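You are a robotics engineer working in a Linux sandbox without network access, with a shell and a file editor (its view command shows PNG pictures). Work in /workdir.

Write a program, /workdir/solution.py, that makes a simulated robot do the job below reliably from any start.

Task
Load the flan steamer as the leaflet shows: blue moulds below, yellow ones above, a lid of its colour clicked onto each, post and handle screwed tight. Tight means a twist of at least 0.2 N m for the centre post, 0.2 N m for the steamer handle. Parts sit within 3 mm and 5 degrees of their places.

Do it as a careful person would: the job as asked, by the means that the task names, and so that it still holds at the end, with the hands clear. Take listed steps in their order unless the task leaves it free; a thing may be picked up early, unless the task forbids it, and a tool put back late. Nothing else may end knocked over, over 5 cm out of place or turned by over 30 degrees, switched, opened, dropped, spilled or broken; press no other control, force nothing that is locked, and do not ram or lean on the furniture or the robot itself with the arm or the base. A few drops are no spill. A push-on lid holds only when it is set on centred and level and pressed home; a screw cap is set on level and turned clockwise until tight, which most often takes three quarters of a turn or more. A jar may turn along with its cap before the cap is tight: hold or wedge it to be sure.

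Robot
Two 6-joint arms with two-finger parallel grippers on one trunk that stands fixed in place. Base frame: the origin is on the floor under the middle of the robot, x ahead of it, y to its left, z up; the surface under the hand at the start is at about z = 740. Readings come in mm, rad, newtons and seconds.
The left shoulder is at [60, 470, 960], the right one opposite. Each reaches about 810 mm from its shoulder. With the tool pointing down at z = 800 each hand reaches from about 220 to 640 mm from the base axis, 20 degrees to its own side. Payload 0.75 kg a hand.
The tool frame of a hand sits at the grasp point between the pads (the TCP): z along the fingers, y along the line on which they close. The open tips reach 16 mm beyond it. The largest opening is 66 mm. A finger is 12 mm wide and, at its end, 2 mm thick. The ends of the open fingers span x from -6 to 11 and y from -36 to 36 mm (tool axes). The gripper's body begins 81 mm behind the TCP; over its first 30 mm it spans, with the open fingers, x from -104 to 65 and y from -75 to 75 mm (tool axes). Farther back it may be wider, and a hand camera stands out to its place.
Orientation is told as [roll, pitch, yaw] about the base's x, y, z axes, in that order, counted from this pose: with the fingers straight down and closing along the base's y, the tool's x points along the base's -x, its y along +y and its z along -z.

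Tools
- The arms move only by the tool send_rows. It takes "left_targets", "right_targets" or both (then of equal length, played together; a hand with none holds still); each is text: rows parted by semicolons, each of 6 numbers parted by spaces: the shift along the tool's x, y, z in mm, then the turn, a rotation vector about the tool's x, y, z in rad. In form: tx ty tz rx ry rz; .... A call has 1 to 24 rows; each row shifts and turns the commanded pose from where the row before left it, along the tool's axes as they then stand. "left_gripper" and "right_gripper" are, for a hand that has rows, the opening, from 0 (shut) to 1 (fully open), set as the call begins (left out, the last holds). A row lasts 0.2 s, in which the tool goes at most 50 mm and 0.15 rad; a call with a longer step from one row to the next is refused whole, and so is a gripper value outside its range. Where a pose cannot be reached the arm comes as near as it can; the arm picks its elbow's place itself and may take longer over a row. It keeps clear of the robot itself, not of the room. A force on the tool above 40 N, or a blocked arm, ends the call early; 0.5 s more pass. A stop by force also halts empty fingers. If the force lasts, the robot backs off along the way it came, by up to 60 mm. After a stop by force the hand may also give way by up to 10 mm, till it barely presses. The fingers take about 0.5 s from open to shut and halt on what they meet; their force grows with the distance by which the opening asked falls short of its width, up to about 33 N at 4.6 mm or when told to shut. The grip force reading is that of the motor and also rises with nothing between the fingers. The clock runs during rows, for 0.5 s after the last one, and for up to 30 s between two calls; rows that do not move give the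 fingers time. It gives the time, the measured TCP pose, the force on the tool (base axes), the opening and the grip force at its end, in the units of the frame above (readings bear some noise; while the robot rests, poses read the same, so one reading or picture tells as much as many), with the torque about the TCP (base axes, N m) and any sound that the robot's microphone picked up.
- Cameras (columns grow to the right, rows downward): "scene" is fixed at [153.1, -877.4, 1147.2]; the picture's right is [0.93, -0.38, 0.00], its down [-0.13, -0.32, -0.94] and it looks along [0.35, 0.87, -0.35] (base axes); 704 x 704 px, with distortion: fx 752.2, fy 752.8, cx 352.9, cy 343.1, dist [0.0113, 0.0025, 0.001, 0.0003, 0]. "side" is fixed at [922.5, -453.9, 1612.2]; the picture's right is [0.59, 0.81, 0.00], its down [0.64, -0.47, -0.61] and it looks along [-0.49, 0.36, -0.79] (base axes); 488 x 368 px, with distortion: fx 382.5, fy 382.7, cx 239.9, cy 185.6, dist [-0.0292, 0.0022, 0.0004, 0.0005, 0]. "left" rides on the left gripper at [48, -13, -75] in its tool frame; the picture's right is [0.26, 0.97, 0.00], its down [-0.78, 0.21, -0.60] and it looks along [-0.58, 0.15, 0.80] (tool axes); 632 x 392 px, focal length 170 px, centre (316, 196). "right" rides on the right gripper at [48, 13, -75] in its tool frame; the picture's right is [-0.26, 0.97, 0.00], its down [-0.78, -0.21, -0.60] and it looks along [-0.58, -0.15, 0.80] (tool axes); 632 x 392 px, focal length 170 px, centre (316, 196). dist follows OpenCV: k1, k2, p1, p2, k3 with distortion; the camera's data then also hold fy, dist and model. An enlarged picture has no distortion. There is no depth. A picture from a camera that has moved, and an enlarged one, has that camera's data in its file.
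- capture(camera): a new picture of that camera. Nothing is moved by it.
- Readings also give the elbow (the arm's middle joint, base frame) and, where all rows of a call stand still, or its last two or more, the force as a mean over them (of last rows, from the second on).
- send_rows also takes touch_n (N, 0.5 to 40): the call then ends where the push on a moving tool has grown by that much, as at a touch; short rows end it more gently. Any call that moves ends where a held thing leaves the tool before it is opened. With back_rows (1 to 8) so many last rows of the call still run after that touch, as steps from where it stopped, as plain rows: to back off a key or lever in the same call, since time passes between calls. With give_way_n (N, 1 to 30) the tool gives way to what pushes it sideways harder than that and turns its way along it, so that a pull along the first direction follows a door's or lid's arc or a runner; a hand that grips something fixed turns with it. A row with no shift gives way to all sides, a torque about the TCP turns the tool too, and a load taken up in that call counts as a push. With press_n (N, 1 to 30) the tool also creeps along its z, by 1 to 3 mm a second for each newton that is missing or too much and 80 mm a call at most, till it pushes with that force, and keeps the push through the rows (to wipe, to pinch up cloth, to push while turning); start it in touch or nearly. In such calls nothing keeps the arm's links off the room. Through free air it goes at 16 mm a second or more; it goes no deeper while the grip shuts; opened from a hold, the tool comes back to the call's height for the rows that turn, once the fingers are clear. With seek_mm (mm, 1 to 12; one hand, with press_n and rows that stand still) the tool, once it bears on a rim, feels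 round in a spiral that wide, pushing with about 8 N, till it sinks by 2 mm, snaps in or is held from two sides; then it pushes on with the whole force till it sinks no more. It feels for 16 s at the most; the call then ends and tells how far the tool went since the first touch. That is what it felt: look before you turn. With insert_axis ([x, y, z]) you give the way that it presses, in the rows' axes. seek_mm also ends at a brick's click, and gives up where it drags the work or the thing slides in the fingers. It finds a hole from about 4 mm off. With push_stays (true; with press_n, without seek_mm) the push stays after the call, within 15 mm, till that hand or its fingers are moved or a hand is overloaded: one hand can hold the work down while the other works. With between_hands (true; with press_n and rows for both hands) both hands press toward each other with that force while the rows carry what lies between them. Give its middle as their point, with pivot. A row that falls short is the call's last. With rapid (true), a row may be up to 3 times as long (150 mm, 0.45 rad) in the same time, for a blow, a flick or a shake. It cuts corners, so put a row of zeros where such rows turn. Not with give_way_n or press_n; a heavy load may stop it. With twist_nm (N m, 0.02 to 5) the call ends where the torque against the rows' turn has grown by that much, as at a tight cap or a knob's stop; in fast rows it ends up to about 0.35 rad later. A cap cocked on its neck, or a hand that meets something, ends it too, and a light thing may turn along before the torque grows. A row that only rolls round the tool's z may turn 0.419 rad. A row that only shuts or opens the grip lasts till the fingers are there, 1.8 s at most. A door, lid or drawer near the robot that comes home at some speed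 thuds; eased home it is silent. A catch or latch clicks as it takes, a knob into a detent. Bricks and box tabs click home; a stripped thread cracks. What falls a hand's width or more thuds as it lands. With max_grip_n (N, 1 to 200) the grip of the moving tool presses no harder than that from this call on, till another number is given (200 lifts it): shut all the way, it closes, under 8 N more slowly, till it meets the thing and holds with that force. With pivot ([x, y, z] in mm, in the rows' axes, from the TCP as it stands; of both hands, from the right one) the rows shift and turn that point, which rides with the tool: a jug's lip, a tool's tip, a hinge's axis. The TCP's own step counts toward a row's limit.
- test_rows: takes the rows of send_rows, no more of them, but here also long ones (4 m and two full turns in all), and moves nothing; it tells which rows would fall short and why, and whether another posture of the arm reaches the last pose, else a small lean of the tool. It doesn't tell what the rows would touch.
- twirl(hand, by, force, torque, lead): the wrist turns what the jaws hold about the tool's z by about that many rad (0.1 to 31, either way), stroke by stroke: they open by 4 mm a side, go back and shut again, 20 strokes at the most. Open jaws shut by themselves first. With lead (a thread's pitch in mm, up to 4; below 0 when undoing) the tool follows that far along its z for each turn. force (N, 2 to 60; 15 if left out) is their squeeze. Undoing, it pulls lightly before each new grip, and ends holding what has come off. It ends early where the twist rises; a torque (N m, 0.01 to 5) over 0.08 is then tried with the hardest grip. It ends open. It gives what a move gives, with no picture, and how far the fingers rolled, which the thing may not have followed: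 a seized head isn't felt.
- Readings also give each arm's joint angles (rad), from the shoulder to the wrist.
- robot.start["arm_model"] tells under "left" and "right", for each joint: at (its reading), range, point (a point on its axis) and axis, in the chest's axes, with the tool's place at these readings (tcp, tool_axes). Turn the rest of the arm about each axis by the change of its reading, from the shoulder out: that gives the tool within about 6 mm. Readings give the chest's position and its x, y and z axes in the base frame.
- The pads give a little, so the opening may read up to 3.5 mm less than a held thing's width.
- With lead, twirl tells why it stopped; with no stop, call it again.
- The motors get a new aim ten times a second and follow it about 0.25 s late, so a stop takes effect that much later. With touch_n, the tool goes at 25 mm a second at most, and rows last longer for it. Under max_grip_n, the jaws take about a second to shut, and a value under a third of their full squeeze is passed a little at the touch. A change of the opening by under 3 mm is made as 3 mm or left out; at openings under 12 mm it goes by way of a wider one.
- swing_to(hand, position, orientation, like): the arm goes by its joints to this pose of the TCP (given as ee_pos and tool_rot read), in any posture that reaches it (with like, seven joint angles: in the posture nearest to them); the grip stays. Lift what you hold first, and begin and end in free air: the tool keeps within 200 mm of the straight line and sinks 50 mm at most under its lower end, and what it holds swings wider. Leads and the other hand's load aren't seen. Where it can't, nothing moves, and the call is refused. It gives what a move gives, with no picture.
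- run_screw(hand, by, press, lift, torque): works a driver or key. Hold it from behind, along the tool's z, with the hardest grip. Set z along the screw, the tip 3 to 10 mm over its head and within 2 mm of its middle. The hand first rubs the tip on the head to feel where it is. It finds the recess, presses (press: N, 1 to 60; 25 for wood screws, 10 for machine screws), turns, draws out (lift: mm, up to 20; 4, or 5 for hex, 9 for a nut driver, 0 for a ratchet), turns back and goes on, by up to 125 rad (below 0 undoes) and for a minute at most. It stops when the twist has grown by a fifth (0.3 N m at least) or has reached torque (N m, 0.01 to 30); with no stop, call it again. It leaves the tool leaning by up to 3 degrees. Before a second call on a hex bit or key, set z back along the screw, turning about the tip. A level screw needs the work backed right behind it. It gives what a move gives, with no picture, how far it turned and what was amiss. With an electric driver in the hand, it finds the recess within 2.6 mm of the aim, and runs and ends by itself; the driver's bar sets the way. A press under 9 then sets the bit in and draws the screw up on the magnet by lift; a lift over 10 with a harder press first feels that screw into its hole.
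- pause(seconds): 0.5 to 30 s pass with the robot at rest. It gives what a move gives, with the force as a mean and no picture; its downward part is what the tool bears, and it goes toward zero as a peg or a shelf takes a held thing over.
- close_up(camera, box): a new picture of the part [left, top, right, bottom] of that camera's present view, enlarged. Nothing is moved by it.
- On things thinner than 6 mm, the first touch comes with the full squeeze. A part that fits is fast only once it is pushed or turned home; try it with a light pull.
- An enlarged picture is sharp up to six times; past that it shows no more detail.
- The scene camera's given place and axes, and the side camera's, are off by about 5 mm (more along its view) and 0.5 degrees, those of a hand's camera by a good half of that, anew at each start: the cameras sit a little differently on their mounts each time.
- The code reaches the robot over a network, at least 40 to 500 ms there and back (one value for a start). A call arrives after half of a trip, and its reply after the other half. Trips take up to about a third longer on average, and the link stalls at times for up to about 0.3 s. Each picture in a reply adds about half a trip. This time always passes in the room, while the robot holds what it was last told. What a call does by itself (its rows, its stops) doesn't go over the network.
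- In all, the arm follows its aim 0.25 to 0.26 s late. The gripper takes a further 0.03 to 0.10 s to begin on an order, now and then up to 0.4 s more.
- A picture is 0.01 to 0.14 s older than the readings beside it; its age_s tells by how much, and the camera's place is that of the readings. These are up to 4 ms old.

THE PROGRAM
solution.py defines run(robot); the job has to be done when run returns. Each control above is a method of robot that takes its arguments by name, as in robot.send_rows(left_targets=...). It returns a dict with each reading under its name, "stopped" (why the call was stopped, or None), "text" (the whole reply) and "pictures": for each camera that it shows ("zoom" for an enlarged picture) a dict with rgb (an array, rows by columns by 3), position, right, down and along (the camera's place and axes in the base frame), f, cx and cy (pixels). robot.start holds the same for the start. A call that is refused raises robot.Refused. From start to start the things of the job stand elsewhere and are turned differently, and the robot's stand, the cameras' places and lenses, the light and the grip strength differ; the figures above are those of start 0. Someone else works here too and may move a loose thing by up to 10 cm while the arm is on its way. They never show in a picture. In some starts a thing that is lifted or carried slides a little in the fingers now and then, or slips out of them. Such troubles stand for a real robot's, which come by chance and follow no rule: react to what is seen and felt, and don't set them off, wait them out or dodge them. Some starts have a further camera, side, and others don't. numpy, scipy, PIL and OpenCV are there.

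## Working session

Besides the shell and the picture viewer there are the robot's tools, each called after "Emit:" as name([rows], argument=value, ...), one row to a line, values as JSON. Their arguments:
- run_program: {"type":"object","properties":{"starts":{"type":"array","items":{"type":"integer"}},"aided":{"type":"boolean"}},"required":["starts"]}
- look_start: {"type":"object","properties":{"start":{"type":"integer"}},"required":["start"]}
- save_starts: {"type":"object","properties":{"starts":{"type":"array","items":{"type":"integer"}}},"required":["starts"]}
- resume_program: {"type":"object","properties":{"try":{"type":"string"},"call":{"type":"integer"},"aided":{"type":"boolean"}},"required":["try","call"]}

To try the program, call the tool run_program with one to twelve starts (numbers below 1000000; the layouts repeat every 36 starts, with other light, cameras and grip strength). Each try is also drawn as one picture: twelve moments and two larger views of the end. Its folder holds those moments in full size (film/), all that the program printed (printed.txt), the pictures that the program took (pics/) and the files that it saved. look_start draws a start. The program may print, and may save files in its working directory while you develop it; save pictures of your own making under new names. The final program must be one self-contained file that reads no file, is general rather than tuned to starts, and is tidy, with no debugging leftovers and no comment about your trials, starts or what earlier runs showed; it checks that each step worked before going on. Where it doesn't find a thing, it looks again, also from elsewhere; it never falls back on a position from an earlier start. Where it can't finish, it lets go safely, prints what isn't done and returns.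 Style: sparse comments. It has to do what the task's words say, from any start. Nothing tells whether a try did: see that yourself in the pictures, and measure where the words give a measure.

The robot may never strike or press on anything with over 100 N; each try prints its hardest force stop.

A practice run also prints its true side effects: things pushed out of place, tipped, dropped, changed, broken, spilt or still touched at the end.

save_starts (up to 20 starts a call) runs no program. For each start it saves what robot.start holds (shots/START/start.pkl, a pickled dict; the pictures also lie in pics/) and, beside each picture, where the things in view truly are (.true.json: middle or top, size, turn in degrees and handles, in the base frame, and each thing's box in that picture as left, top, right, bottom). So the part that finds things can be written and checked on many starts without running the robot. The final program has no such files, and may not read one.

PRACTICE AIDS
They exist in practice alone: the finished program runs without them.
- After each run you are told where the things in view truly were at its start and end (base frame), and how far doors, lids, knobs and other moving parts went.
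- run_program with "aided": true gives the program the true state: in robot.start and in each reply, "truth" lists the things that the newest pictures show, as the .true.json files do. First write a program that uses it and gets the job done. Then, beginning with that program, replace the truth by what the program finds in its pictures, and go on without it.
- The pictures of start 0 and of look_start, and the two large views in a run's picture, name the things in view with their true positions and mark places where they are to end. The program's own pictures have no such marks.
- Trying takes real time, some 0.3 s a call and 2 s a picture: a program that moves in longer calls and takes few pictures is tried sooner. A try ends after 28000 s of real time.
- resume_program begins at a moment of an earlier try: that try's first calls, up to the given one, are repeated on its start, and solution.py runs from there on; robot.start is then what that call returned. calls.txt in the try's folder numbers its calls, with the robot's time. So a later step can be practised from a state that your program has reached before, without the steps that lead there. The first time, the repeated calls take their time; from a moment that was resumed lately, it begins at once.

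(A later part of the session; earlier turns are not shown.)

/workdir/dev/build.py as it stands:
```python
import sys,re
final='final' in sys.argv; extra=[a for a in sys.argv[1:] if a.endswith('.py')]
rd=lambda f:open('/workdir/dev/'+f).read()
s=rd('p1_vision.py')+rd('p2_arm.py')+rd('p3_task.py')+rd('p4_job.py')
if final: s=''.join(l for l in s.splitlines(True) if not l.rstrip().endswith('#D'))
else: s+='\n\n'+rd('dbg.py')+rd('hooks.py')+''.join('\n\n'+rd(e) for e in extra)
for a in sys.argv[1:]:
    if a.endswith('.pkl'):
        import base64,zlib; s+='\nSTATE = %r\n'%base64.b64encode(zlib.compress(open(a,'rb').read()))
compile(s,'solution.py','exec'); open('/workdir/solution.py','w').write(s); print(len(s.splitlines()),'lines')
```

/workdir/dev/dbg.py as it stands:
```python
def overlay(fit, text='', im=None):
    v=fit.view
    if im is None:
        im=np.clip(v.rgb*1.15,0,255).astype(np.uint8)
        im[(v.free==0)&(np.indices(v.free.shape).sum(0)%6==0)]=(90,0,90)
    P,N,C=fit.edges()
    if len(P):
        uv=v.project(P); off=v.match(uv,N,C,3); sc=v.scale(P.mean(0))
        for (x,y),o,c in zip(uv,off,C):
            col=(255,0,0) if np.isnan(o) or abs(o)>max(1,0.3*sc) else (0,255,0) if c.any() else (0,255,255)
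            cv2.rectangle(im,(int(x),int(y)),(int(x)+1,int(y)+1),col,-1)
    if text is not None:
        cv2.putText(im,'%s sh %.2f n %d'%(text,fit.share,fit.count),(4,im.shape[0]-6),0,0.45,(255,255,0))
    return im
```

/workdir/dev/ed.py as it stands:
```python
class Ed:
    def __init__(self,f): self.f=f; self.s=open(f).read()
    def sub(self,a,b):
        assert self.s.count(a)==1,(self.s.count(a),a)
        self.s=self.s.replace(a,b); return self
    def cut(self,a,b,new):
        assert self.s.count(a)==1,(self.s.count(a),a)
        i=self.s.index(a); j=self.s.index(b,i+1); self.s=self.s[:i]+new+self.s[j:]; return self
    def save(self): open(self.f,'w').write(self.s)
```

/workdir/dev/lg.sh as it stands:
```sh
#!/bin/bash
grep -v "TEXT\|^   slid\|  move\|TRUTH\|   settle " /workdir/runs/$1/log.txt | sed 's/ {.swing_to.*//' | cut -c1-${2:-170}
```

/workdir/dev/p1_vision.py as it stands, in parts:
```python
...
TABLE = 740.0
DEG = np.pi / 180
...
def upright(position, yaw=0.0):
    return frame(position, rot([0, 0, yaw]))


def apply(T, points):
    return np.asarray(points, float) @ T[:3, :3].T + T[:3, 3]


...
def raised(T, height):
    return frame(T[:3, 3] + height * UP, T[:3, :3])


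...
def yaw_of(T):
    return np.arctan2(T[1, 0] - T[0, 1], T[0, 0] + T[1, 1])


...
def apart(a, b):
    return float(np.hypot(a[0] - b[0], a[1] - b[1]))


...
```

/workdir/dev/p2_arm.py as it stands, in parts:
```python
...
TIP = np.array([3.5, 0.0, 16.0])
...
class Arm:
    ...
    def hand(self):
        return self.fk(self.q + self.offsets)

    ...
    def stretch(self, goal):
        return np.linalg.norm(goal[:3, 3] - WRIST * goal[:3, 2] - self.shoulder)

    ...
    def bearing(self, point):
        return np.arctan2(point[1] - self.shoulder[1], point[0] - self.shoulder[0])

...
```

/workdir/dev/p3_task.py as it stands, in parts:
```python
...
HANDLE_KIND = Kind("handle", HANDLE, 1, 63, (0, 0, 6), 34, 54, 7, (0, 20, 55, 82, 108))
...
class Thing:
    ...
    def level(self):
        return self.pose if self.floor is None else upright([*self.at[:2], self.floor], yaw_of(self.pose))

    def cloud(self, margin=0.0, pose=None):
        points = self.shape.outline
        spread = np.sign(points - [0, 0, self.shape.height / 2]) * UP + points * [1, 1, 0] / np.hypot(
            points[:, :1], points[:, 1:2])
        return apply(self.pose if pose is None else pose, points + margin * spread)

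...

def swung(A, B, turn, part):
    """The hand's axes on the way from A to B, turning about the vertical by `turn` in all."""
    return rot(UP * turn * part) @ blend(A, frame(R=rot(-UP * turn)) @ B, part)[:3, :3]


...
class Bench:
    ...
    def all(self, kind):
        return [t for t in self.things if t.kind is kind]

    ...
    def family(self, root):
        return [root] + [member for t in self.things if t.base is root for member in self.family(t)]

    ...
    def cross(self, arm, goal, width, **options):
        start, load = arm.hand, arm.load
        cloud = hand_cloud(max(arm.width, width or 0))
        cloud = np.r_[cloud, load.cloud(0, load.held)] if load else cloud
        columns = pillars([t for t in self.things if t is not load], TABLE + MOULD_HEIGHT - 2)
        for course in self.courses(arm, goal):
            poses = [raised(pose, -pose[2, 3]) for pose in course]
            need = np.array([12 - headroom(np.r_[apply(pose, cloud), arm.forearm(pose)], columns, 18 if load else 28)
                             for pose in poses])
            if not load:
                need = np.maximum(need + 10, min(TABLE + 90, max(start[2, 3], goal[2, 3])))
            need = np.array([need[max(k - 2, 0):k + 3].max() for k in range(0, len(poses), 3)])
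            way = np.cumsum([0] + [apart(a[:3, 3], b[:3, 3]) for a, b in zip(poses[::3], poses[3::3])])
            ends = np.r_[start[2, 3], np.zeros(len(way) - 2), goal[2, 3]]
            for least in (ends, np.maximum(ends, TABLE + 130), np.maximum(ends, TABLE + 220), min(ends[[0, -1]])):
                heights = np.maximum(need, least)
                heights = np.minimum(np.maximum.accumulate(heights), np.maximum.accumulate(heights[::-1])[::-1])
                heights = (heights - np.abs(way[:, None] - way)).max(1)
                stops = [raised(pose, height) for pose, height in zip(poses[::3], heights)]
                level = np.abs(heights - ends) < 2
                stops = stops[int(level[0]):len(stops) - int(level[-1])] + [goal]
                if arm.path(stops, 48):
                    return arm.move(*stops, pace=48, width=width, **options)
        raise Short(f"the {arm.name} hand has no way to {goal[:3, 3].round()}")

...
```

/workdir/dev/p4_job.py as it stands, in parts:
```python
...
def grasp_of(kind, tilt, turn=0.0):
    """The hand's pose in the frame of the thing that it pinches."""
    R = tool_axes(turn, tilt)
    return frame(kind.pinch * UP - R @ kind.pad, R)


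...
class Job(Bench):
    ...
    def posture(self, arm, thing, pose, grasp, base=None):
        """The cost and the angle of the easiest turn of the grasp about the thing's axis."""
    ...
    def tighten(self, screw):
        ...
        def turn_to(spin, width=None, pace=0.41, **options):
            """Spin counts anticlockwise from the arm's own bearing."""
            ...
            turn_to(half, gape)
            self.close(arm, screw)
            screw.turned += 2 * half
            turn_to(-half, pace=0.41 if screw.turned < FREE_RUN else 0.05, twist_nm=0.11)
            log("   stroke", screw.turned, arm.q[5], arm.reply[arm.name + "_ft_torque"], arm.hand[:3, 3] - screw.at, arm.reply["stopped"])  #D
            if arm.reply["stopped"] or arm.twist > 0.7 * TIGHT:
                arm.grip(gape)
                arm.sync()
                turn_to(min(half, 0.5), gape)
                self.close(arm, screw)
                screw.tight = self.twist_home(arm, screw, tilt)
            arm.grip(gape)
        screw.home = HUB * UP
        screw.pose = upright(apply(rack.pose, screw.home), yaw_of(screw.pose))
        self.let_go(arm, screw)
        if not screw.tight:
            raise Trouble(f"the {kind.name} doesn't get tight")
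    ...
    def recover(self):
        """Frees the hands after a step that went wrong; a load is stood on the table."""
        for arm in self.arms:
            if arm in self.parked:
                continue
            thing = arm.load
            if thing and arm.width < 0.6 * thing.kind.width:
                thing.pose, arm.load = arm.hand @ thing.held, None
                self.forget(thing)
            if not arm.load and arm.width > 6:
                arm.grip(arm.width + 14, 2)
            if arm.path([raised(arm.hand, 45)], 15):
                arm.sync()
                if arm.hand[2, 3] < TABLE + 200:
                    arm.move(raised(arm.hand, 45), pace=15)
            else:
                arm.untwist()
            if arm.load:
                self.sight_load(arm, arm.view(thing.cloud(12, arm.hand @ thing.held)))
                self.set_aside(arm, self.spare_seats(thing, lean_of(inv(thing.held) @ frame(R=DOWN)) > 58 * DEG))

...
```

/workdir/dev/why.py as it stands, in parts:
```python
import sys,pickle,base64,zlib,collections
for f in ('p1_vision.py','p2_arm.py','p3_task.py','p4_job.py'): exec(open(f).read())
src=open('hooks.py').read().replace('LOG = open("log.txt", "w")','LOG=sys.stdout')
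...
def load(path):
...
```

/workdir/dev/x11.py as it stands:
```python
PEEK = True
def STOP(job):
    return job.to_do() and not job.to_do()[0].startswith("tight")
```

```bash
cd /workdir/dev; python - <<'E'
import os; os.chdir('/workdir/dev')
exec(open('why.py').read().split("if __name__")[0])
for st in ('../runs/031_start81/state624.pkl','../runs/035_start81/state625.pkl','../runs/035_start81/state627.pkl'):
    job=load(st); arm=job.left; screw=job.all(HANDLE_KIND)[0]
    print(arm.hand[:3,3],arm.hand[:3,2],(arm.q*100).round(), arm.stretch(arm.hand))
    grasp=grasp_of(screw.kind,35*DEG,arm.bearing(screw.at)-yaw_of(screw.pose))
    clear = screw.cloud()[:, 2].max() - apply(screw.pose @ grasp, TIP)[2] + 8
    goal=raised(screw.level()@grasp,clear+30)
    p=arm.path
    def path(stops,pace):
        r=p(stops,pace); print('  ',r is not None,*[(s[:3,3].round(),round(arm.stretch(s)),None if arm.posture(s) is None else (arm.posture(s)*100).round()) for s in stops]); return r
    arm.path=path; arm.move=lambda *a,**k:None
    try: job.cross(arm,goal,54)
    except Trouble as e: print(e)
print(arm.limits)
E
```

```text
[476.4  23.9 992.8] [ 0.3 -0.4 -0.9] [ 81.  56. 108.  -3.  96.  -3.] 549.0425221129956
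   True (array([476.,  24., 998.]), 551, array([ 81.,  56., 106.,  -3.,  98.,  -3.])) (array([477.,  24., 998.]), 535, array([ 82.,  50., 118.,  -5.,  83.,  -1.]))
[ 376.9   37.5 1246.7] [ 0.4 -0.8 -0.5] [ 88.   3. 127.  18.  73. -45.] 520.8783833989589
   False (array([ 397.,   35., 1227.]), 535, array([ 87.,  11., 118.,   8.,  83., -33.])) (array([ 417.,   32., 1206.]), 551, array([ 87.,  21., 106.,   2.,  95., -23.])) (array([ 437.,   29., 1186.]), 568, array([ 85.,  32.,  91.,  -2., 108., -14.])) (array([ 457.,   27., 1166.]), 587, array([ 84.,  47.,  71.,  -4., 124.,  -7.])) (array([ 477.,   24., 1146.]), 607, None) (array([477.,  24., 998.]), 535, array([ 82.,  50., 118.,  -5.,  83.,  -1.]))
   False (array([ 397.,   35., 1227.]), 535, array([ 87.,  11., 118.,   8.,  83., -33.])) (array([ 417.,   32., 1206.]), 551, array([ 87.,  21., 106.,   2.,  95., -23.])) (array([ 437.,   29., 1186.]), 568, array([ 85.,  32.,  91.,  -2., 108., -14.])) (array([ 457.,   27., 1166.]), 587, array([ 84.,  47.,  71.,  -4., 124.,  -7.])) (array([ 477.,   24., 1146.]), 607, None) (array([477.,  24., 998.]), 535, array([ 82.,  50., 118.,  -5.,  83.,  -1.]))
   False (array([ 397.,   35., 1227.]), 535, array([ 87.,  11., 118.,   8.,  83., -33.])) (array([ 417.,   32., 1206.]), 551, array([ 87.,  21., 106.,   2.,  95., -23.])) (array([ 437.,   29., 1186.]), 568, array([ 85.,  32.,  91.,  -2., 108., -14.])) (array([ 457.,   27., 1166.]), 587, array([ 84.,  47.,  71.,  -4., 124.,  -7.])) (array([ 477.,   24., 1146.]), 607, None) (array([477.,  24., 998.]), 535, array([ 82.,  50., 118.,  -5.,  83.,  -1.]))
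   False (array([377.,  37., 998.]), 382, array([  88.,   15.,  198.,  200.,   15., -235.])) (array([397.,  35., 998.]), 409, array([  87.,   19.,  186.,   77.,   12., -106.])) (array([417.,  32., 998.]), 439, array([ 87.,  24., 172.,  16.,  26., -40.])) (array([437.,  29., 998.]), 470, array([ 85.,  31., 157.,   1.,  44., -19.])) (array([457.,  27., 998.]), 502, array([ 84.,  40., 139.,  -4.,  63.,  -8.])) (array([477.,  24., 998.]), 535, array([ 82.,  50., 118.,  -5.,  83.,  -1.]))
   False (array([ 379.,   37., 1244.]), 527, array([ 81.,   7., 123.,  40.,  81., -69.])) (array([ 381.,   37., 1242.]), 536, array([ 76.,  12., 117.,  56.,  93., -88.])) (array([ 384.,   37., 1240.]), 548, array([  71.,   18.,  108.,   68.,  106., -101.])) (array([ 386.,   36., 1238.]), 563, array([  67.,   26.,   96.,   77.,  121., -110.])) (array([ 388.,   36., 1236.]), 579, array([  64.,   37.,   80.,   84.,  137., -116.])) (array([ 390.,   36., 1233.]), 597, array([  62.,   52.,   55.,   89.,  154., -116.])) (array([ 392.,   35., 1231.]), 616, None) (array([ 395.,   35., 1229.]), 635, None) (array([ 397.,   35., 1227.]), 655, None) (array([ 399.,   34., 1224.]), 675, None) (array([ 401.,   34., 1222.]), 694, None) (array([ 404.,   34., 1220.]), 712, None) (array([ 406.,   34., 1218.]), 729, None) (array([ 408.,   33., 1215.]), 745, None) (array([ 410.,   33., 1213.]), 760, None) (array([ 412.,   33., 1211.]), 773, None) (array([ 415.,   32., 1209.]), 784, None) (array([ 417.,   32., 1206.]), 794, None) (array([ 419.,   32., 1204.]), 801, None) (array([ 421.,   31., 1202.]), 806, None) (array([ 423.,   31., 1200.]), 810, None) (array([ 426.,   31., 1198.]), 811, None) (array([ 428.,   31., 1195.]), 811, None) (array([ 430.,   30., 1193.]), 808, None) (array([ 432.,   30., 1191.]), 803, None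) (array([ 435.,   30., 1189.]), 797, None) (array([ 437.,   29., 1186.]), 789, None) (array([ 439.,   29., 1184.]), 779, None) (array([ 441.,   29., 1182.]), 768, None) (array([ 443.,   29., 1180.]), 756, None) (array([ 446.,   28., 1177.]), 743, None) (array([ 448.,   28., 1175.]), 729, None) (array([ 450.,   28., 1173.]), 714, None) (array([ 452.,   27., 1171.]), 699, None) (array([ 454.,   27., 1169.]), 685, None) (array([ 457.,   27., 1166.]), 671, None) (array([ 459.,   26., 1164.]), 657, None) (array([ 461.,   26., 1162.]), 644, None) (array([ 463.,   26., 1160.]), 633, None) (array([ 466.,   26., 1157.]), 624, None) (array([ 468.,   25., 1155.]), 616, None) (array([ 470.,   25., 1153.]), 610, None) (array([ 472.,   25., 1151.]), 607, None) (array([ 474.,   24., 1148.]), 606, array([ 85.,  72.,  26., -15., 152.,  13.])) (array([ 477.,   24., 1146.]), 607, None) (array([477.,  24., 998.]), 535, array([ 82.,  50., 118.,  -5.,  83.,  -1.]))
   False (array([ 379.,   37., 1244.]), 527, array([ 81.,   7., 123.,  40.,  81., -69.])) (array([ 381.,   37., 1242.]), 536, array([ 76.,  12., 117.,  56.,  93., -88.])) (array([ 384.,   37., 1240.]), 548, array([  71.,   18.,  108.,   68.,  106., -101.])) (array([ 386.,   36., 1238.]), 563, array([  67.,   26.,   96.,   77.,  121., -110.])) (array([ 388.,   36., 1236.]), 579, array([  64.,   37.,   80.,   84.,  137., -116.])) (array([ 390.,   36., 1233.]), 597, array([  62.,   52.,   55.,   89.,  154., -116.])) (array([ 392.,   35., 1231.]), 616, None) (array([ 395.,   35., 1229.]), 635, None) (array([ 397.,   35., 1227.]), 655, None) (array([ 399.,   34., 1224.]), 675, None) (array([ 401.,   34., 1222.]), 694, None) (array([ 404.,   34., 1220.]), 712, None) (array([ 406.,   34., 1218.]), 729, None) (array([ 408.,   33., 1215.]),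 745, None) (array([ 410.,   33., 1213.]), 760, None) (array([ 412.,   33., 1211.]), 773, None) (array([ 415.,   32., 1209.]), 784, None) (array([ 417.,   32., 1206.]), 794, None) (array([ 419.,   32., 1204.]), 801, None) (array([ 421.,   31., 1202.]), 806, None) (array([ 423.,   31., 1200.]), 810, None) (array([ 426.,   31., 1198.]), 811, None) (array([ 428.,   31., 1195.]), 811, None) (array([ 430.,   30., 1193.]), 808, None) (array([ 432.,   30., 1191.]), 803, None) (array([ 435.,   30., 1189.]), 797, None) (array([ 437.,   29., 1186.]), 789, None) (array([ 439.,   29., 1184.]), 779, None) (array([ 441.,   29., 1182.]), 768, None) (array([ 443.,   29., 1180.]), 756, None) (array([ 446.,   28., 1177.]), 743, None) (array([ 448.,   28., 1175.]), 729, None) (array([ 450.,   28., 1173.]), 714, None) (array([ 452.,   27., 1171.]), 699, None) (array([ 454.,   27., 1169.]), 685, None) (array([ 457.,   27., 1166.]), 671, None) (array([ 459.,   26., 1164.]), 657, None) (array([ 461.,   26., 1162.]), 644, None) (array([ 463.,   26., 1160.]), 633, None) (array([ 466.,   26., 1157.]), 624, None) (array([ 468.,   25., 1155.]), 616, None) (array([ 470.,   25., 1153.]), 610, None) (array([ 472.,   25., 1151.]), 607, None) (array([ 474.,   24., 1148.]), 606, array([ 85.,  72.,  26., -15., 152.,  13.])) (array([ 477.,   24., 1146.]), 607, None) (array([477.,  24., 998.]), 535, array([ 82.,  50., 118.,  -5.,  83.,  -1.]))
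   False (array([ 379.,   37., 1244.]), 527, array([ 81.,   7., 123.,  40.,  81., -69.])) (array([ 381.,   37., 1242.]), 536, array([ 76.,  12., 117.,  56.,  93., -88.])) (array([ 384.,   37., 1240.]), 548, array([  71.,   18.,  108.,   68.,  106., -101.])) (array([ 386.,   36., 1238.]), 563, array([  67.,   26.,   96.,   77.,  121., -110.])) (array([ 388.,   36., 1236.]), 579, array([  64.,   37.,   80.,   84.,  137., -116.])) (array([ 390.,   36., 1233.]), 597, array([  62.,   52.,   55.,   89.,  154., -116.])) (array([ 392.,   35., 1231.]), 616, None) (array([ 395.,   35., 1229.]), 635, None) (array([ 397.,   35., 1227.]), 655, None) (array([ 399.,   34., 1224.]), 675, None) (array([ 401.,   34., 1222.]), 694, None) (array([ 404.,   34., 1220.]), 712, None) (array([ 406.,   34., 1218.]), 729, None) (array([ 408.,   33., 1215.]), 745, None) (array([ 410.,   33., 1213.]), 760, None) (array([ 412.,   33., 1211.]), 773, None) (array([ 415.,   32., 1209.]), 784, None) (array([ 417.,   32., 1206.]), 794, None) (array([ 419.,   32., 1204.]), 801, None) (array([ 421.,   31., 1202.]), 806, None) (array([ 423.,   31., 1200.]), 810, None) (array([ 426.,   31., 1198.]), 811, None) (array([ 428.,   31., 1195.]), 811, None) (array([ 430.,   30., 1193.]), 808, None) (array([ 432.,   30., 1191.]), 803, None) (array([ 435.,   30., 1189.]), 797, None) (array([ 437.,   29., 1186.]), 789, None) (array([ 439.,   29., 1184.]), 779, None) (array([ 441.,   29., 1182.]), 768, None) (array([ 443.,   29., 1180.]), 756, None) (array([ 446.,   28., 1177.]), 743, None) (array([ 448.,   28., 1175.]), 729, None) (array([ 450.,   28., 1173.]), 714, None) (array([ 452.,   27., 1171.]), 699, None) (array([ 454.,   27., 1169.]), 685, None) (array([ 457.,   27., 1166.]), 671, None) (array([ 459.,   26.,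 1164.]), 657, None) (array([ 461.,   26., 1162.]), 644, None) (array([ 463.,   26., 1160.]), 633, None) (array([ 466.,   26., 1157.]), 624, None) (array([ 468.,   25., 1155.]), 616, None) (array([ 470.,   25., 1153.]), 610, None) (array([ 472.,   25., 1151.]), 607, None) (array([ 474.,   24., 1148.]), 606, array([ 85.,  72.,  26., -15., 152.,  13.])) (array([ 477.,   24., 1146.]), 607, None) (array([477.,  24., 998.]), 535, array([ 82.,  50., 118.,  -5.,  83.,  -1.]))
   False (array([377.,  37., 998.]), 382, array([  88.,   15.,  198.,  200.,   15., -235.])) (array([379.,  37., 998.]), 391, array([  81.,   17.,  194.,  161.,   31., -205.])) (array([381.,  37., 998.]), 404, array([  76.,   21.,  188.,  143.,   47., -196.])) (array([384.,  37., 998.]), 421, array([  71.,   25.,  181.,  131.,   63., -193.])) (array([386.,  36., 998.]), 440, array([  67.,   31.,  172.,  122.,   78., -192.])) (array([388.,  36., 998.]), 462, array([  64.,   37.,  161.,  115.,   94., -191.])) (array([390.,  36., 998.]), 485, array([  62.,   44.,  149.,  108.,  109., -191.])) (array([392.,  35., 998.]), 509, array([  61.,   52.,  135.,  103.,  123., -192.])) (array([395.,  35., 998.]), 533, array([  60.,   61.,  120.,   98.,  138., -192.])) (array([397.,  35., 998.]), 557, array([  60.,   71.,  101.,   94.,  154., -191.])) (array([399.,  34., 998.]), 581, array([  61.,   83.,   78.,   92.,  170., -189.])) (array([401.,  34., 998.]), 603, array([  62.,  103.,   39.,   94.,  191., -179.])) (array([404.,  34., 998.]), 625, None) (array([406.,  34., 998.]), 645, None) (array([408.,  33., 998.]), 664, None) (array([410.,  33., 998.]), 681, None) (array([412.,  33., 998.]), 696, None) (array([415.,  32., 998.]), 709, None) (array([417.,  32., 998.]), 720, None) (array([419.,  32., 998.]), 729, None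) (array([421.,  31., 998.]), 736, None) (array([423.,  31., 998.]), 740, None) (array([426.,  31., 998.]), 742, None) (array([428.,  31., 998.]), 742, None) (array([430.,  30., 998.]), 740, None) (array([432.,  30., 998.]), 736, None) (array([435.,  30., 998.]), 729, None) (array([437.,  29., 998.]), 721, None) (array([439.,  29., 998.]), 711, None) (array([441.,  29., 998.]), 700, None) (array([443.,  29., 998.]), 687, None) (array([446.,  28., 998.]), 674, None) (array([448.,  28., 998.]), 659, None) (array([450.,  28., 998.]), 644, None) (array([452.,  27., 998.]), 628, None) (array([454.,  27., 998.]), 613, None) (array([457.,  27., 998.]), 598, array([106.,  89.,  53., -76., 160., 133.])) (array([459.,  26., 998.]), 584, array([105.,  77.,  75., -73., 143., 128.])) (array([461.,  26., 998.]), 570, array([103.,  69.,  89., -70., 129., 120.])) (array([463.,  26., 998.]), 559, array([101.,  62., 100., -66., 117., 110.])) (array([466.,  26., 998.]), 549, array([ 99.,  58., 108., -60., 106.,  97.])) (array([468.,  25., 998.]), 541, array([ 96.,  54., 114., -53.,  97.,  82.])) (array([470.,  25., 998.]), 536, array([ 92.,  51., 117., -43.,  89.,  64.])) (array([472.,  25., 998.]), 533, array([ 89.,  50., 119., -32.,  84.,  43.])) (array([474.,  24., 998.]), 533, array([ 85.,  49., 120., -19.,  82.,  22.])) (array([477.,  24., 998.]), 535, array([ 82.,  50., 118.,  -5.,  83.,  -1.]))
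   False (array([ 402.,   34., 1222.]), 539, array([ 86.,  14., 115.,  11.,  87., -32.])) (array([ 427.,   31., 1196.]), 560, array([ 84.,  27.,  98.,   5., 102., -20.])) (array([ 452.,   27., 1171.]), 582, array([ 83.,  43.,  76.,  -1., 120., -10.])) (array([ 477.,   24., 1146.]), 607, None) (array([477.,  24., 998.]), 535, array([ 82.,  50., 118.,  -5.,  83.,  -1.]))
   False (array([ 402.,   34., 1222.]), 539, array([ 86.,  14., 115.,  11.,  87., -32.])) (array([ 427.,   31., 1196.]), 560, array([ 84.,  27.,  98.,   5., 102., -20.])) (array([ 452.,   27., 1171.]), 582, array([ 83.,  43.,  76.,  -1., 120., -10.])) (array([ 477.,   24., 1146.]), 607, None) (array([477.,  24., 998.]), 535, array([ 82.,  50., 118.,  -5.,  83.,  -1.]))
   False (array([ 402.,   34., 1222.]), 539, array([ 86.,  14., 115.,  11.,  87., -32.])) (array([ 427.,   31., 1196.]), 560, array([ 84.,  27.,  98.,   5., 102., -20.])) (array([ 452.,   27., 1171.]), 582, array([ 83.,  43.,  76.,  -1., 120., -10.])) (array([ 477.,   24., 1146.]), 607, None) (array([477.,  24., 998.]), 535, array([ 82.,  50., 118.,  -5.,  83.,  -1.]))
   False (array([377.,  37., 998.]), 382, array([  88.,   15.,  198.,  200.,   15., -235.])) (array([402.,  34., 998.]), 417, array([ 86.,  20., 182.,  65.,  17., -92.])) (array([427.,  31., 998.]), 455, array([ 84.,  28., 164.,  18.,  36., -37.])) (array([452.,  27., 998.]), 494, array([ 83.,  38., 143.,   2.,  58., -14.])) (array([477.,  24., 998.]), 535, array([ 82.,  50., 118.,  -5.,  83.,  -1.]))
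the left hand has no way to [477.  24. 998.]
[ 377.1   38.8 1248. ] [ 0.4 -0.8 -0.5] [ 88.   3. 127.  18.  74. -45.] 521.1879351597588
   False (array([ 397.,   36., 1228.]), 535, array([ 87.,  11., 118.,   8.,  84., -33.])) (array([ 417.,   33., 1208.]), 551, array([ 86.,  21., 106.,   2.,  95., -23.])) (array([ 437.,   30., 1188.]), 569, array([ 85.,  32.,  91.,  -2., 109., -14.])) (array([ 457.,   27., 1168.]), 587, array([ 84.,  47.,  70.,  -4., 125.,  -7.])) (array([ 477.,   24., 1147.]), 607, None) (array([477.,  24., 998.]), 535, array([ 82.,  50., 118.,  -5.,  83.,  -1.]))
   False (array([ 397.,   36., 1228.]), 535, array([ 87.,  11., 118.,   8.,  84., -33.])) (array([ 417.,   33., 1208.]), 551, array([ 86.,  21., 106.,   2.,  95., -23.])) (array([ 437.,   30., 1188.]), 569, array([ 85.,  32.,  91.,  -2., 109., -14.])) (array([ 457.,   27., 1168.]), 587, array([ 84.,  47.,  70.,  -4., 125.,  -7.])) (array([ 477.,   24., 1147.]), 607, None) (array([477.,  24., 998.]), 535, array([ 82.,  50., 118.,  -5.,  83.,  -1.]))
   False (array([ 397.,   36., 1228.]), 535, array([ 87.,  11., 118.,   8.,  84., -33.])) (array([ 417.,   33., 1208.]), 551, array([ 86.,  21., 106.,   2.,  95., -23.])) (array([ 437.,   30., 1188.]), 569, array([ 85.,  32.,  91.,  -2., 109., -14.])) (array([ 457.,   27., 1168.]), 587, array([ 84.,  47.,  70.,  -4., 125.,  -7.])) (array([ 477.,   24., 1147.]), 607, None) (array([477.,  24., 998.]), 535, array([ 82.,  50., 118.,  -5.,  83.,  -1.]))
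   False (array([377.,  39., 998.]), 381, array([  88.,   15.,  198.,  201.,   15., -235.])) (array([397.,  36., 998.]), 409, array([  87.,   19.,  186.,   78.,   11., -106.])) (array([417.,  33., 998.]), 438, array([ 86.,  24., 173.,  17.,  26., -40.])) (array([437.,  30., 998.]), 469, array([ 85.,  31., 157.,   1.,  44., -19.])) (array([457.,  27., 998.]), 502, array([ 84.,  40., 139.,  -4.,  63.,  -8.])) (array([477.,  24., 998.]), 535, array([ 82.,  50., 118.,  -5.,  83.,  -1.]))
   False (array([ 379.,   38., 1246.]), 527, array([ 81.,   6., 123.,  40.,  82., -69.])) (array([ 382.,   38., 1244.]), 537, array([ 75.,  11., 117.,  56.,  93., -87.])) (array([ 384.,   38., 1241.]), 549, array([  71.,   18.,  108.,   68.,  107., -101.])) (array([ 386.,   37., 1239.]), 563, array([  67.,   26.,   96.,   77.,  121., -110.])) (array([ 388.,   37., 1237.]), 579, array([  64.,   37.,   80.,   84.,  137., -115.])) (array([ 390.,   37., 1235.]), 597, array([  62.,   52.,   54.,   89.,  155., -115.])) (array([ 393.,   36., 1232.]), 616, None) (array([ 395.,   36., 1230.]), 635, None) (array([ 397.,   36., 1228.]), 655, None) (array([ 399.,   35., 1226.]), 675, None) (array([ 401.,   35., 1223.]), 694, None) (array([ 404.,   35., 1221.]), 712, None) (array([ 406.,   34., 1219.]), 730, None) (array([ 408.,   34., 1217.]), 746, None) (array([ 410.,   34., 1215.]), 760, None) (array([ 412.,   34., 1212.]), 773, None) (array([ 415.,   33., 1210.]), 784, None) (array([ 417.,   33., 1208.]), 794, None) (array([ 419.,   33., 1206.]), 801, None) (array([ 421.,   32., 1203.]), 807, None) (array([ 424.,   32., 1201.]), 810, None) (array([ 426.,   32., 1199.]), 811, None) (array([ 428.,   31., 1197.]), 811, None) (array([ 430.,   31., 1194.]), 808, None) (array([ 432.,   31., 1192.]), 804, None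) (array([ 435.,   30., 1190.]), 797, None) (array([ 437.,   30., 1188.]), 789, None) (array([ 439.,   30., 1185.]), 780, None) (array([ 441.,   29., 1183.]), 768, None) (array([ 443.,   29., 1181.]), 756, None) (array([ 446.,   29., 1179.]), 743, None) (array([ 448.,   28., 1177.]), 729, None) (array([ 450.,   28., 1174.]), 715, None) (array([ 452.,   28., 1172.]), 700, None) (array([ 454.,   27., 1170.]), 685, None) (array([ 457.,   27., 1168.]), 671, None) (array([ 459.,   27., 1165.]), 658, None) (array([ 461.,   26., 1163.]), 645, None) (array([ 463.,   26., 1161.]), 634, None) (array([ 466.,   26., 1159.]), 624, None) (array([ 468.,   25., 1156.]), 617, None) (array([ 470.,   25., 1154.]), 611, None) (array([ 472.,   25., 1152.]), 607, None) (array([ 474.,   24., 1150.]), 606, None) (array([ 477.,   24., 1147.]), 607, None) (array([477.,  24., 998.]), 535, array([ 82.,  50., 118.,  -5.,  83.,  -1.]))
   False (array([ 379.,   38., 1246.]), 527, array([ 81.,   6., 123.,  40.,  82., -69.])) (array([ 382.,   38., 1244.]), 537, array([ 75.,  11., 117.,  56.,  93., -87.])) (array([ 384.,   38., 1241.]), 549, array([  71.,   18.,  108.,   68.,  107., -101.])) (array([ 386.,   37., 1239.]), 563, array([  67.,   26.,   96.,   77.,  121., -110.])) (array([ 388.,   37., 1237.]), 579, array([  64.,   37.,   80.,   84.,  137., -115.])) (array([ 390.,   37., 1235.]), 597, array([  62.,   52.,   54.,   89.,  155., -115.])) (array([ 393.,   36., 1232.]), 616, None) (array([ 395.,   36., 1230.]), 635, None) (array([ 397.,   36., 1228.]), 655, None) (array([ 399.,   35., 1226.]), 675, None) (array([ 401.,   35., 1223.]), 694, None) (array([ 404.,   35., 1221.]), 712, None) (array([ 406.,   34., 1219.]), 730, None) (array([ 408.,   34., 1217.]), 746, None) (array([ 410.,   34., 1215.]),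 760, None) (array([ 412.,   34., 1212.]), 773, None) (array([ 415.,   33., 1210.]), 784, None) (array([ 417.,   33., 1208.]), 794, None) (array([ 419.,   33., 1206.]), 801, None) (array([ 421.,   32., 1203.]), 807, None) (array([ 424.,   32., 1201.]), 810, None) (array([ 426.,   32., 1199.]), 811, None) (array([ 428.,   31., 1197.]), 811, None) (array([ 430.,   31., 1194.]), 808, None) (array([ 432.,   31., 1192.]), 804, None) (array([ 435.,   30., 1190.]), 797, None) (array([ 437.,   30., 1188.]), 789, None) (array([ 439.,   30., 1185.]), 780, None) (array([ 441.,   29., 1183.]), 768, None) (array([ 443.,   29., 1181.]), 756, None) (array([ 446.,   29., 1179.]), 743, None) (array([ 448.,   28., 1177.]), 729, None) (array([ 450.,   28., 1174.]), 715, None) (array([ 452.,   28., 1172.]), 700, None) (array([ 454.,   27., 1170.]), 685, None) (array([ 457.,   27., 1168.]), 671, None) (array([ 459.,   27., 1165.]), 658, None) (array([ 461.,   26., 1163.]), 645, None) (array([ 463.,   26., 1161.]), 634, None) (array([ 466.,   26., 1159.]), 624, None) (array([ 468.,   25., 1156.]), 617, None) (array([ 470.,   25., 1154.]), 611, None) (array([ 472.,   25., 1152.]), 607, None) (array([ 474.,   24., 1150.]), 606, None) (array([ 477.,   24., 1147.]), 607, None) (array([477.,  24., 998.]), 535, array([ 82.,  50., 118.,  -5.,  83.,  -1.]))
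   False (array([ 379.,   38., 1246.]), 527, array([ 81.,   6., 123.,  40.,  82., -69.])) (array([ 382.,   38., 1244.]), 537, array([ 75.,  11., 117.,  56.,  93., -87.])) (array([ 384.,   38., 1241.]), 549, array([  71.,   18.,  108.,   68.,  107., -101.])) (array([ 386.,   37., 1239.]), 563, array([  67.,   26.,   96.,   77.,  121., -110.])) (array([ 388.,   37., 1237.]), 579, array([  64.,   37.,   80.,   84.,  137., -115.])) (array([ 390.,   37., 1235.]), 597, array([  62.,   52.,   54.,   89.,  155., -115.])) (array([ 393.,   36., 1232.]), 616, None) (array([ 395.,   36., 1230.]), 635, None) (array([ 397.,   36., 1228.]), 655, None) (array([ 399.,   35., 1226.]), 675, None) (array([ 401.,   35., 1223.]), 694, None) (array([ 404.,   35., 1221.]), 712, None) (array([ 406.,   34., 1219.]), 730, None) (array([ 408.,   34., 1217.]), 746, None) (array([ 410.,   34., 1215.]), 760, None) (array([ 412.,   34., 1212.]), 773, None) (array([ 415.,   33., 1210.]), 784, None) (array([ 417.,   33., 1208.]), 794, None) (array([ 419.,   33., 1206.]), 801, None) (array([ 421.,   32., 1203.]), 807, None) (array([ 424.,   32., 1201.]), 810, None) (array([ 426.,   32., 1199.]), 811, None) (array([ 428.,   31., 1197.]), 811, None) (array([ 430.,   31., 1194.]), 808, None) (array([ 432.,   31., 1192.]), 804, None) (array([ 435.,   30., 1190.]), 797, None) (array([ 437.,   30., 1188.]), 789, None) (array([ 439.,   30., 1185.]), 780, None) (array([ 441.,   29., 1183.]), 768, None) (array([ 443.,   29., 1181.]), 756, None) (array([ 446.,   29., 1179.]), 743, None) (array([ 448.,   28., 1177.]), 729, None) (array([ 450.,   28., 1174.]), 715, None) (array([ 452.,   28., 1172.]), 700, None) (array([ 454.,   27., 1170.]), 685, None) (array([ 457.,   27., 1168.]), 671, None) (array([ 459.,   27.,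 1165.]), 658, None) (array([ 461.,   26., 1163.]), 645, None) (array([ 463.,   26., 1161.]), 634, None) (array([ 466.,   26., 1159.]), 624, None) (array([ 468.,   25., 1156.]), 617, None) (array([ 470.,   25., 1154.]), 611, None) (array([ 472.,   25., 1152.]), 607, None) (array([ 474.,   24., 1150.]), 606, None) (array([ 477.,   24., 1147.]), 607, None) (array([477.,  24., 998.]), 535, array([ 82.,  50., 118.,  -5.,  83.,  -1.]))
   False (array([377.,  39., 998.]), 381, array([  88.,   15.,  198.,  201.,   15., -235.])) (array([379.,  38., 998.]), 390, array([  81.,   17.,  194.,  161.,   31., -205.])) (array([382.,  38., 998.]), 403, array([  75.,   21.,  189.,  143.,   47., -196.])) (array([384.,  38., 998.]), 420, array([  70.,   25.,  181.,  132.,   63., -193.])) (array([386.,  37., 998.]), 439, array([  67.,   31.,  172.,  122.,   79., -192.])) (array([388.,  37., 998.]), 461, array([  64.,   37.,  161.,  115.,   94., -191.])) (array([390.,  37., 998.]), 484, array([  62.,   44.,  149.,  108.,  109., -191.])) (array([393.,  36., 998.]), 508, array([  60.,   52.,  136.,  103.,  123., -192.])) (array([395.,  36., 998.]), 532, array([  60.,   61.,  120.,   98.,  138., -192.])) (array([397.,  36., 998.]), 556, array([  60.,   70.,  102.,   94.,  153., -191.])) (array([399.,  35., 998.]), 580, array([  61.,   82.,   79.,   92.,  170., -189.])) (array([401.,  35., 998.]), 603, array([  62.,  102.,   41.,   94.,  190., -180.])) (array([404.,  35., 998.]), 625, None) (array([406.,  34., 998.]), 645, None) (array([408.,  34., 998.]), 664, None) (array([410.,  34., 998.]), 681, None) (array([412.,  34., 998.]), 696, None) (array([415.,  33., 998.]), 709, None) (array([417.,  33., 998.]), 720, None) (array([419.,  33., 998.]), 729, None) (array([421.,  32., 998.]), 735, None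) (array([424.,  32., 998.]), 740, None) (array([426.,  32., 998.]), 742, None) (array([428.,  31., 998.]), 742, None) (array([430.,  31., 998.]), 740, None) (array([432.,  31., 998.]), 735, None) (array([435.,  30., 998.]), 729, None) (array([437.,  30., 998.]), 721, None) (array([439.,  30., 998.]), 711, None) (array([441.,  29., 998.]), 700, None) (array([443.,  29., 998.]), 687, None) (array([446.,  29., 998.]), 673, None) (array([448.,  28., 998.]), 659, None) (array([450.,  28., 998.]), 644, None) (array([452.,  28., 998.]), 628, None) (array([454.,  27., 998.]), 613, None) (array([457.,  27., 998.]), 598, array([106.,  89.,  53., -76., 160., 133.])) (array([459.,  27., 998.]), 583, array([105.,  77.,  75., -73., 143., 128.])) (array([461.,  26., 998.]), 570, array([103.,  69.,  89., -70., 129., 120.])) (array([463.,  26., 998.]), 559, array([101.,  62., 100., -66., 117., 110.])) (array([466.,  26., 998.]), 549, array([ 98.,  58., 108., -60., 106.,  97.])) (array([468.,  25., 998.]), 541, array([ 96.,  54., 114., -53.,  97.,  82.])) (array([470.,  25., 998.]), 536, array([ 92.,  51., 117., -43.,  89.,  64.])) (array([472.,  25., 998.]), 533, array([ 89.,  50., 119., -32.,  84.,  43.])) (array([474.,  24., 998.]), 533, array([ 85.,  49., 120., -19.,  82.,  22.])) (array([477.,  24., 998.]), 535, array([ 82.,  50., 118.,  -5.,  83.,  -1.]))
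   False (array([ 402.,   35., 1223.]), 540, array([ 86.,  14., 114.,  11.,  87., -32.])) (array([ 427.,   31., 1198.]), 561, array([ 84.,  27.,  98.,   5., 102., -20.])) (array([ 452.,   28., 1173.]), 583, array([ 83.,  43.,  75.,  -1., 121., -10.])) (array([ 477.,   24., 1147.]), 607, None) (array([477.,  24., 998.]), 535, array([ 82.,  50., 118.,  -5.,  83.,  -1.]))
   False (array([ 402.,   35., 1223.]), 540, array([ 86.,  14., 114.,  11.,  87., -32.])) (array([ 427.,   31., 1198.]), 561, array([ 84.,  27.,  98.,   5., 102., -20.])) (array([ 452.,   28., 1173.]), 583, array([ 83.,  43.,  75.,  -1., 121., -10.])) (array([ 477.,   24., 1147.]), 607, None) (array([477.,  24., 998.]), 535, array([ 82.,  50., 118.,  -5.,  83.,  -1.]))
   False (array([ 402.,   35., 1223.]), 540, array([ 86.,  14., 114.,  11.,  87., -32.])) (array([ 427.,   31., 1198.]), 561, array([ 84.,  27.,  98.,   5., 102., -20.])) (array([ 452.,   28., 1173.]), 583, array([ 83.,  43.,  75.,  -1., 121., -10.])) (array([ 477.,   24., 1147.]), 607, None) (array([477.,  24., 998.]), 535, array([ 82.,  50., 118.,  -5.,  83.,  -1.]))
   False (array([377.,  39., 998.]), 381, array([  88.,   15.,  198.,  201.,   15., -235.])) (array([402.,  35., 998.]), 417, array([ 86.,  20., 183.,  66.,  17., -92.])) (array([427.,  31., 998.]), 455, array([ 84.,  28., 165.,  18.,  36., -37.])) (array([452.,  28., 998.]), 494, array([ 83.,  37., 144.,   2.,  58., -14.])) (array([477.,  24., 998.]), 535, array([ 82.,  50., 118.,  -5.,  83.,  -1.]))
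the left hand has no way to [477.  24. 998.]
[[-3.1  3.1]
 [-1.8  1.2]
 [ 0.   3.1]
 [-3.1  3.1]
 [-1.8  2.2]
 [-3.1  3.1]]
```

```bash
cd /workdir/dev; python - <<'E'
from ed import Ed
Ed('p3_task.py').cut('''            way = np.cumsum([0] + [apart''','''                if arm.path(stops, 48):''','''            way = np.cumsum([0] + [apart(a[:3, 3], b[:3, 3]) for a, b in zip(poses[::3], poses[3::3])])
            ends = np.r_[start[2, 3], np.zeros(len(way) - 2), goal[2, 3]]
            low, high = ramped(need, way), ramped(np.maximum(need, ends), way)
            for least in (high, np.maximum(high, TABLE + 130), np.maximum(high, TABLE + 220),
                          np.linspace(ends[0], ends[-1], len(way)), min(ends[0], ends[-1])):
                heights = np.maximum(low, least)
                stops = [raised(pose, height) for pose, height in zip(poses[::3], heights)]
                level = np.abs(heights - ends) < 2
                stops = stops[int(level[0]):len(stops) - int(level[-1])] + [goal]
''').sub('''def swung(A, B, turn, part):''','''def ramped(heights, way):
    """The heights along a way, raised so that they have no dips and no slope of over 45 degrees."""
    heights = np.minimum(np.maximum.accumulate(heights), np.maximum.accumulate(heights[::-1])[::-1])
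    return (heights - np.abs(way[:, None] - way)).max(1)


def swung(A, B, turn, part):''').save()
Ed('p4_job.py').sub('''            if arm.path([raised(arm.hand, 45)], 15):
''','''            if arm.path([raised(arm.hand, 45)], 15) and (arm.load or arm.reserve < 16):
''').save()
E
python - <<'E'
import os; os.chdir('/workdir/dev')
exec(open('why.py').read().split("if __name__")[0])
job=load('../runs/035_start81/state625.pkl'); arm=job.left; screw=job.all(HANDLE_KIND)[0]
grasp=grasp_of(screw.kind,35*DEG,arm.bearing(screw.at)-yaw_of(screw.pose))
goal=raised(screw.level()@grasp,60)
arm.move=lambda *stops,**k: print(*[(s[:3,3].round(),round(arm.stretch(s))) for s in stops])
job.cross(arm,goal,54)
job=load('../runs/029_start25/state81.pkl')
rack=job.family(job.pan)[1]; arm=job.left
arm.move=lambda *stops,**k: print(*[(s[:3,3].round(),round(arm.stretch(s))) for s in stops])
goal=raised(upright(rack.at)@grasp_of(rack.kind,0,arm.bearing(rack.at)-0.34),52)
job.cross(arm,goal,38)
E
```

```text
(array([ 397.,   35., 1197.]), 515) (array([ 417.,   32., 1147.]), 513) (array([ 437.,   29., 1097.]), 515) (array([ 457.,   27., 1048.]), 523) (array([477.,  24., 998.]), 535)
(array([419.,  67., 950.]), 546) (array([432.,  47., 891.]), 565) (array([445.,  26., 831.]), 592)
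```

```bash
cd /workdir/dev; python - <<'E'
from ed import Ed
Ed('p4_job.py').sub("turn_to(min(half, 0.5), gape)","turn_to(min(half, 1.0), gape)").save()
E
python build.py full.py x11.py ../runs/031_start81/state306.pkl
```

```text
1973 lines
```

Emit:
resume_program(try="031_start81", call=306, aided=true)

```text
start 81: the program ran to its end; ended at 662 s after 85 calls; force stops 0; side effects: none; picture: runs/036_start81/film.png
truly, at the start (base frame, mm): steamer pan middle [490.0, 30.0, 764.0], turned -90.0 degrees; flan rack middle [556.0, 279.0, 750.0], turned 112.0 degrees; flan mould middle [347.0, 83.0, 762.0], turned -100.0 degrees; flan mould middle [704.0, -326.0, 762.0], turned -157.0 degrees; flan mould middle [357.0, 395.0, 762.0], turned -179.0 degrees; flan rack middle [544.0, -230.0, 750.0], turned -88.0 degrees; flan mould middle [335.0, -54.0, 762.0], turned -92.0 degrees; flan mould middle [355.0, 200.0, 762.0], turned -73.0 degrees; flan mould middle [387.0, -228.0, 762.0], turned -100.0 degrees; flan lid middle [394.0, -414.0, 752.0], turned -144.0 degrees; flan lid middle [515.0, 494.0, 752.0], turned 106.0 degrees; flan lid middle [685.0, -459.0, 752.0], turned 28.0 degrees; centre post middle [666.0, 100.0, 803.0], turned -95.0 degrees; flan lid middle [413.0, 519.0, 752.0], turned 134.0 degrees; flan lid middle [541.0, -450.0, 752.0], turned 25.0 degrees; flan lid middle [614.0, 463.0, 752.0], turned 161.0 degrees
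truly, at the end (base frame, mm): steamer pan middle [490.0, 31.0, 764.0], turned -90.0 degrees; flan rack middle [556.0, 279.0, 750.0], turned 112.0 degrees; flan mould middle [464.0, 74.0, 783.0], turned -98.0 degrees; flan mould middle [464.0, -14.0, 783.0], turned -118.0 degrees; flan mould middle [541.0, 32.0, 783.0], turned -166.0 degrees; flan rack middle [490.0, 29.0, 768.0], turned -88.0 degrees; flan mould middle [335.0, -54.0, 762.0], turned -92.0 degrees; flan mould middle [355.0, 200.0, 762.0], turned -73.0 degrees; flan mould middle [387.0, -228.0, 762.0], turned -100.0 degrees; flan lid middle [541.0, 32.0, 813.0], turned -81.0 degrees; flan lid middle [464.0, 74.0, 813.0], turned 51.0 degrees; flan lid middle [464.0, -14.0, 813.0], turned 81.0 degrees; centre post middle [490.0, 31.0, 827.0], turned -130.0 degrees; flan lid middle [413.0, 519.0, 752.0], turned 134.0 degrees; flan lid middle [541.0, -450.0, 752.0], turned 25.0 degrees; flan lid middle [614.0, 463.0, 752.0], turned 161.0 degrees
stopped
```

```bash
cd /workdir/dev; ./lg.sh 036_start81 200 | grep "twist"
```

```text
   twist 0.15 [5.8, -10.2, -1.4] pan(489 31 y-90 t0) rack(490 29 y-88 t0) post(489 31 y-111 t0)
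   twist 0.14 [5.6, -9.2, -1.2] pan(489 31 y-90 t0) rack(490 29 y-88 t0) post(489 31 y-114 t0)
   twist 0.13 [4.4, -6.9, -3.0] pan(489 31 y-90 t0) rack(490 29 y-88 t0) post(489 31 y-117 t0)
   twist 0.24 [4.5, -7.5, -0.8] pan(489 31 y-90 t0) rack(490 29 y-88 t0) post(489 31 y-119 t0)
   twist 0.26 [6.3, -7.7, -0.7] pan(490 31 y-90 t0) rack(490 29 y-88 t0) post(489 31 y-122 t0)
   twist 0.28 [3.5, -4.9, -2.5] pan(490 31 y-90 t0) rack(490 29 y-88 t0) post(489 31 y-124 t0)
   twist 0.32 [4.7, -8.0, -0.5] pan(490 31 y-90 t0) rack(490 29 y-88 t0) post(490 31 y-127 t0)
   twist 0.31 [6.2, -7.7, -2.4] pan(490 31 y-90 t0) rack(490 29 y-88 t0) post(490 31 y-127 t0)
   twist 0.31 [4.1, -6.1, -0.6] pan(490 31 y-90 t0) rack(490 29 y-88 t0) post(490 31 y-128 t0)
   twist 0.29 [2.5, -3.1, -2.0] pan(490 31 y-90 t0) rack(490 29 y-88 t0) post(490 31 y-128 t0)
   twist 0.18 [4.0, -7.2, -0.8] pan(490 31 y-90 t0) rack(490 29 y-88 t0) post(490 31 y-128 t0)
   twist 0.25 [5.0, -7.6, -2.3] pan(490 31 y-90 t0) rack(490 29 y-88 t0) post(490 31 y-128 t0)
   twist 0.31 [4.1, -6.6, -1.7] pan(490 31 y-90 t0) rack(490 29 y-88 t0) post(490 31 y-129 t0)
   twist 0.35 [3.9, -4.5, -2.4] pan(490 31 y-90 t0) rack(490 29 y-88 t0) post(490 31 y-129 t0)
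   twist 0.3 [4.0, -6.9, -2.0] pan(490 31 y-90 t0) rack(490 29 y-88 t0) post(490 31 y-130 t0)
   twist 0.24 [4.7, -5.7, -3.0] pan(490 31 y-90 t0) rack(490 29 y-88 t0) post(490 31 y-130 t0)
   twists [0.15, 0.14, 0.13, 0.24, 0.26, 0.28, 0.32, 0.31, 0.31, 0.29, 0.18, 0.25, 0.31, 0.35, 0.3, 0.24]
```

```bash
cd /workdir/dev; python build.py final; grep -n "log(\|show(\|mark(\|record(\|peek\|#D" ../solution.py; awk 'length>124' ../solution.py; python -m pyflakes ../solution.py 2>&1 | head; ls ../runs | sed 's/.*start//' | sort -n | uniq | tr '\n' ' '
```

```text
1757 lines
80:# Look of each material: log(R/G), log(B/G), and darkness.
186:        log = np.log(cv2.GaussianBlur(self.rgb, (0, 0), 0.6) + 12)
        return wrap((score.argmax() - 90 + (near[6] - near[4]) / (4 * near[5] - 2 * near[4] - 2 * near[6] + 1e-9)) * DEG, np.pi)
        return points[(np.hypot(*(points - spot).T[:2]) < 72 + margin) & (np.hypot(*(points - root.at).T[:2]) < 85 + margin)]
python3.13: No module named pyflakes
0 1 2 3 4 5 6 7 8 9 10 11 12 13 14 15 16 17 18 19 20 21 22 23 24 25 42 45 46 48 49 51 52 54 55 59 61 73 74 76 78 81 82 85 87 88 97 121 
```

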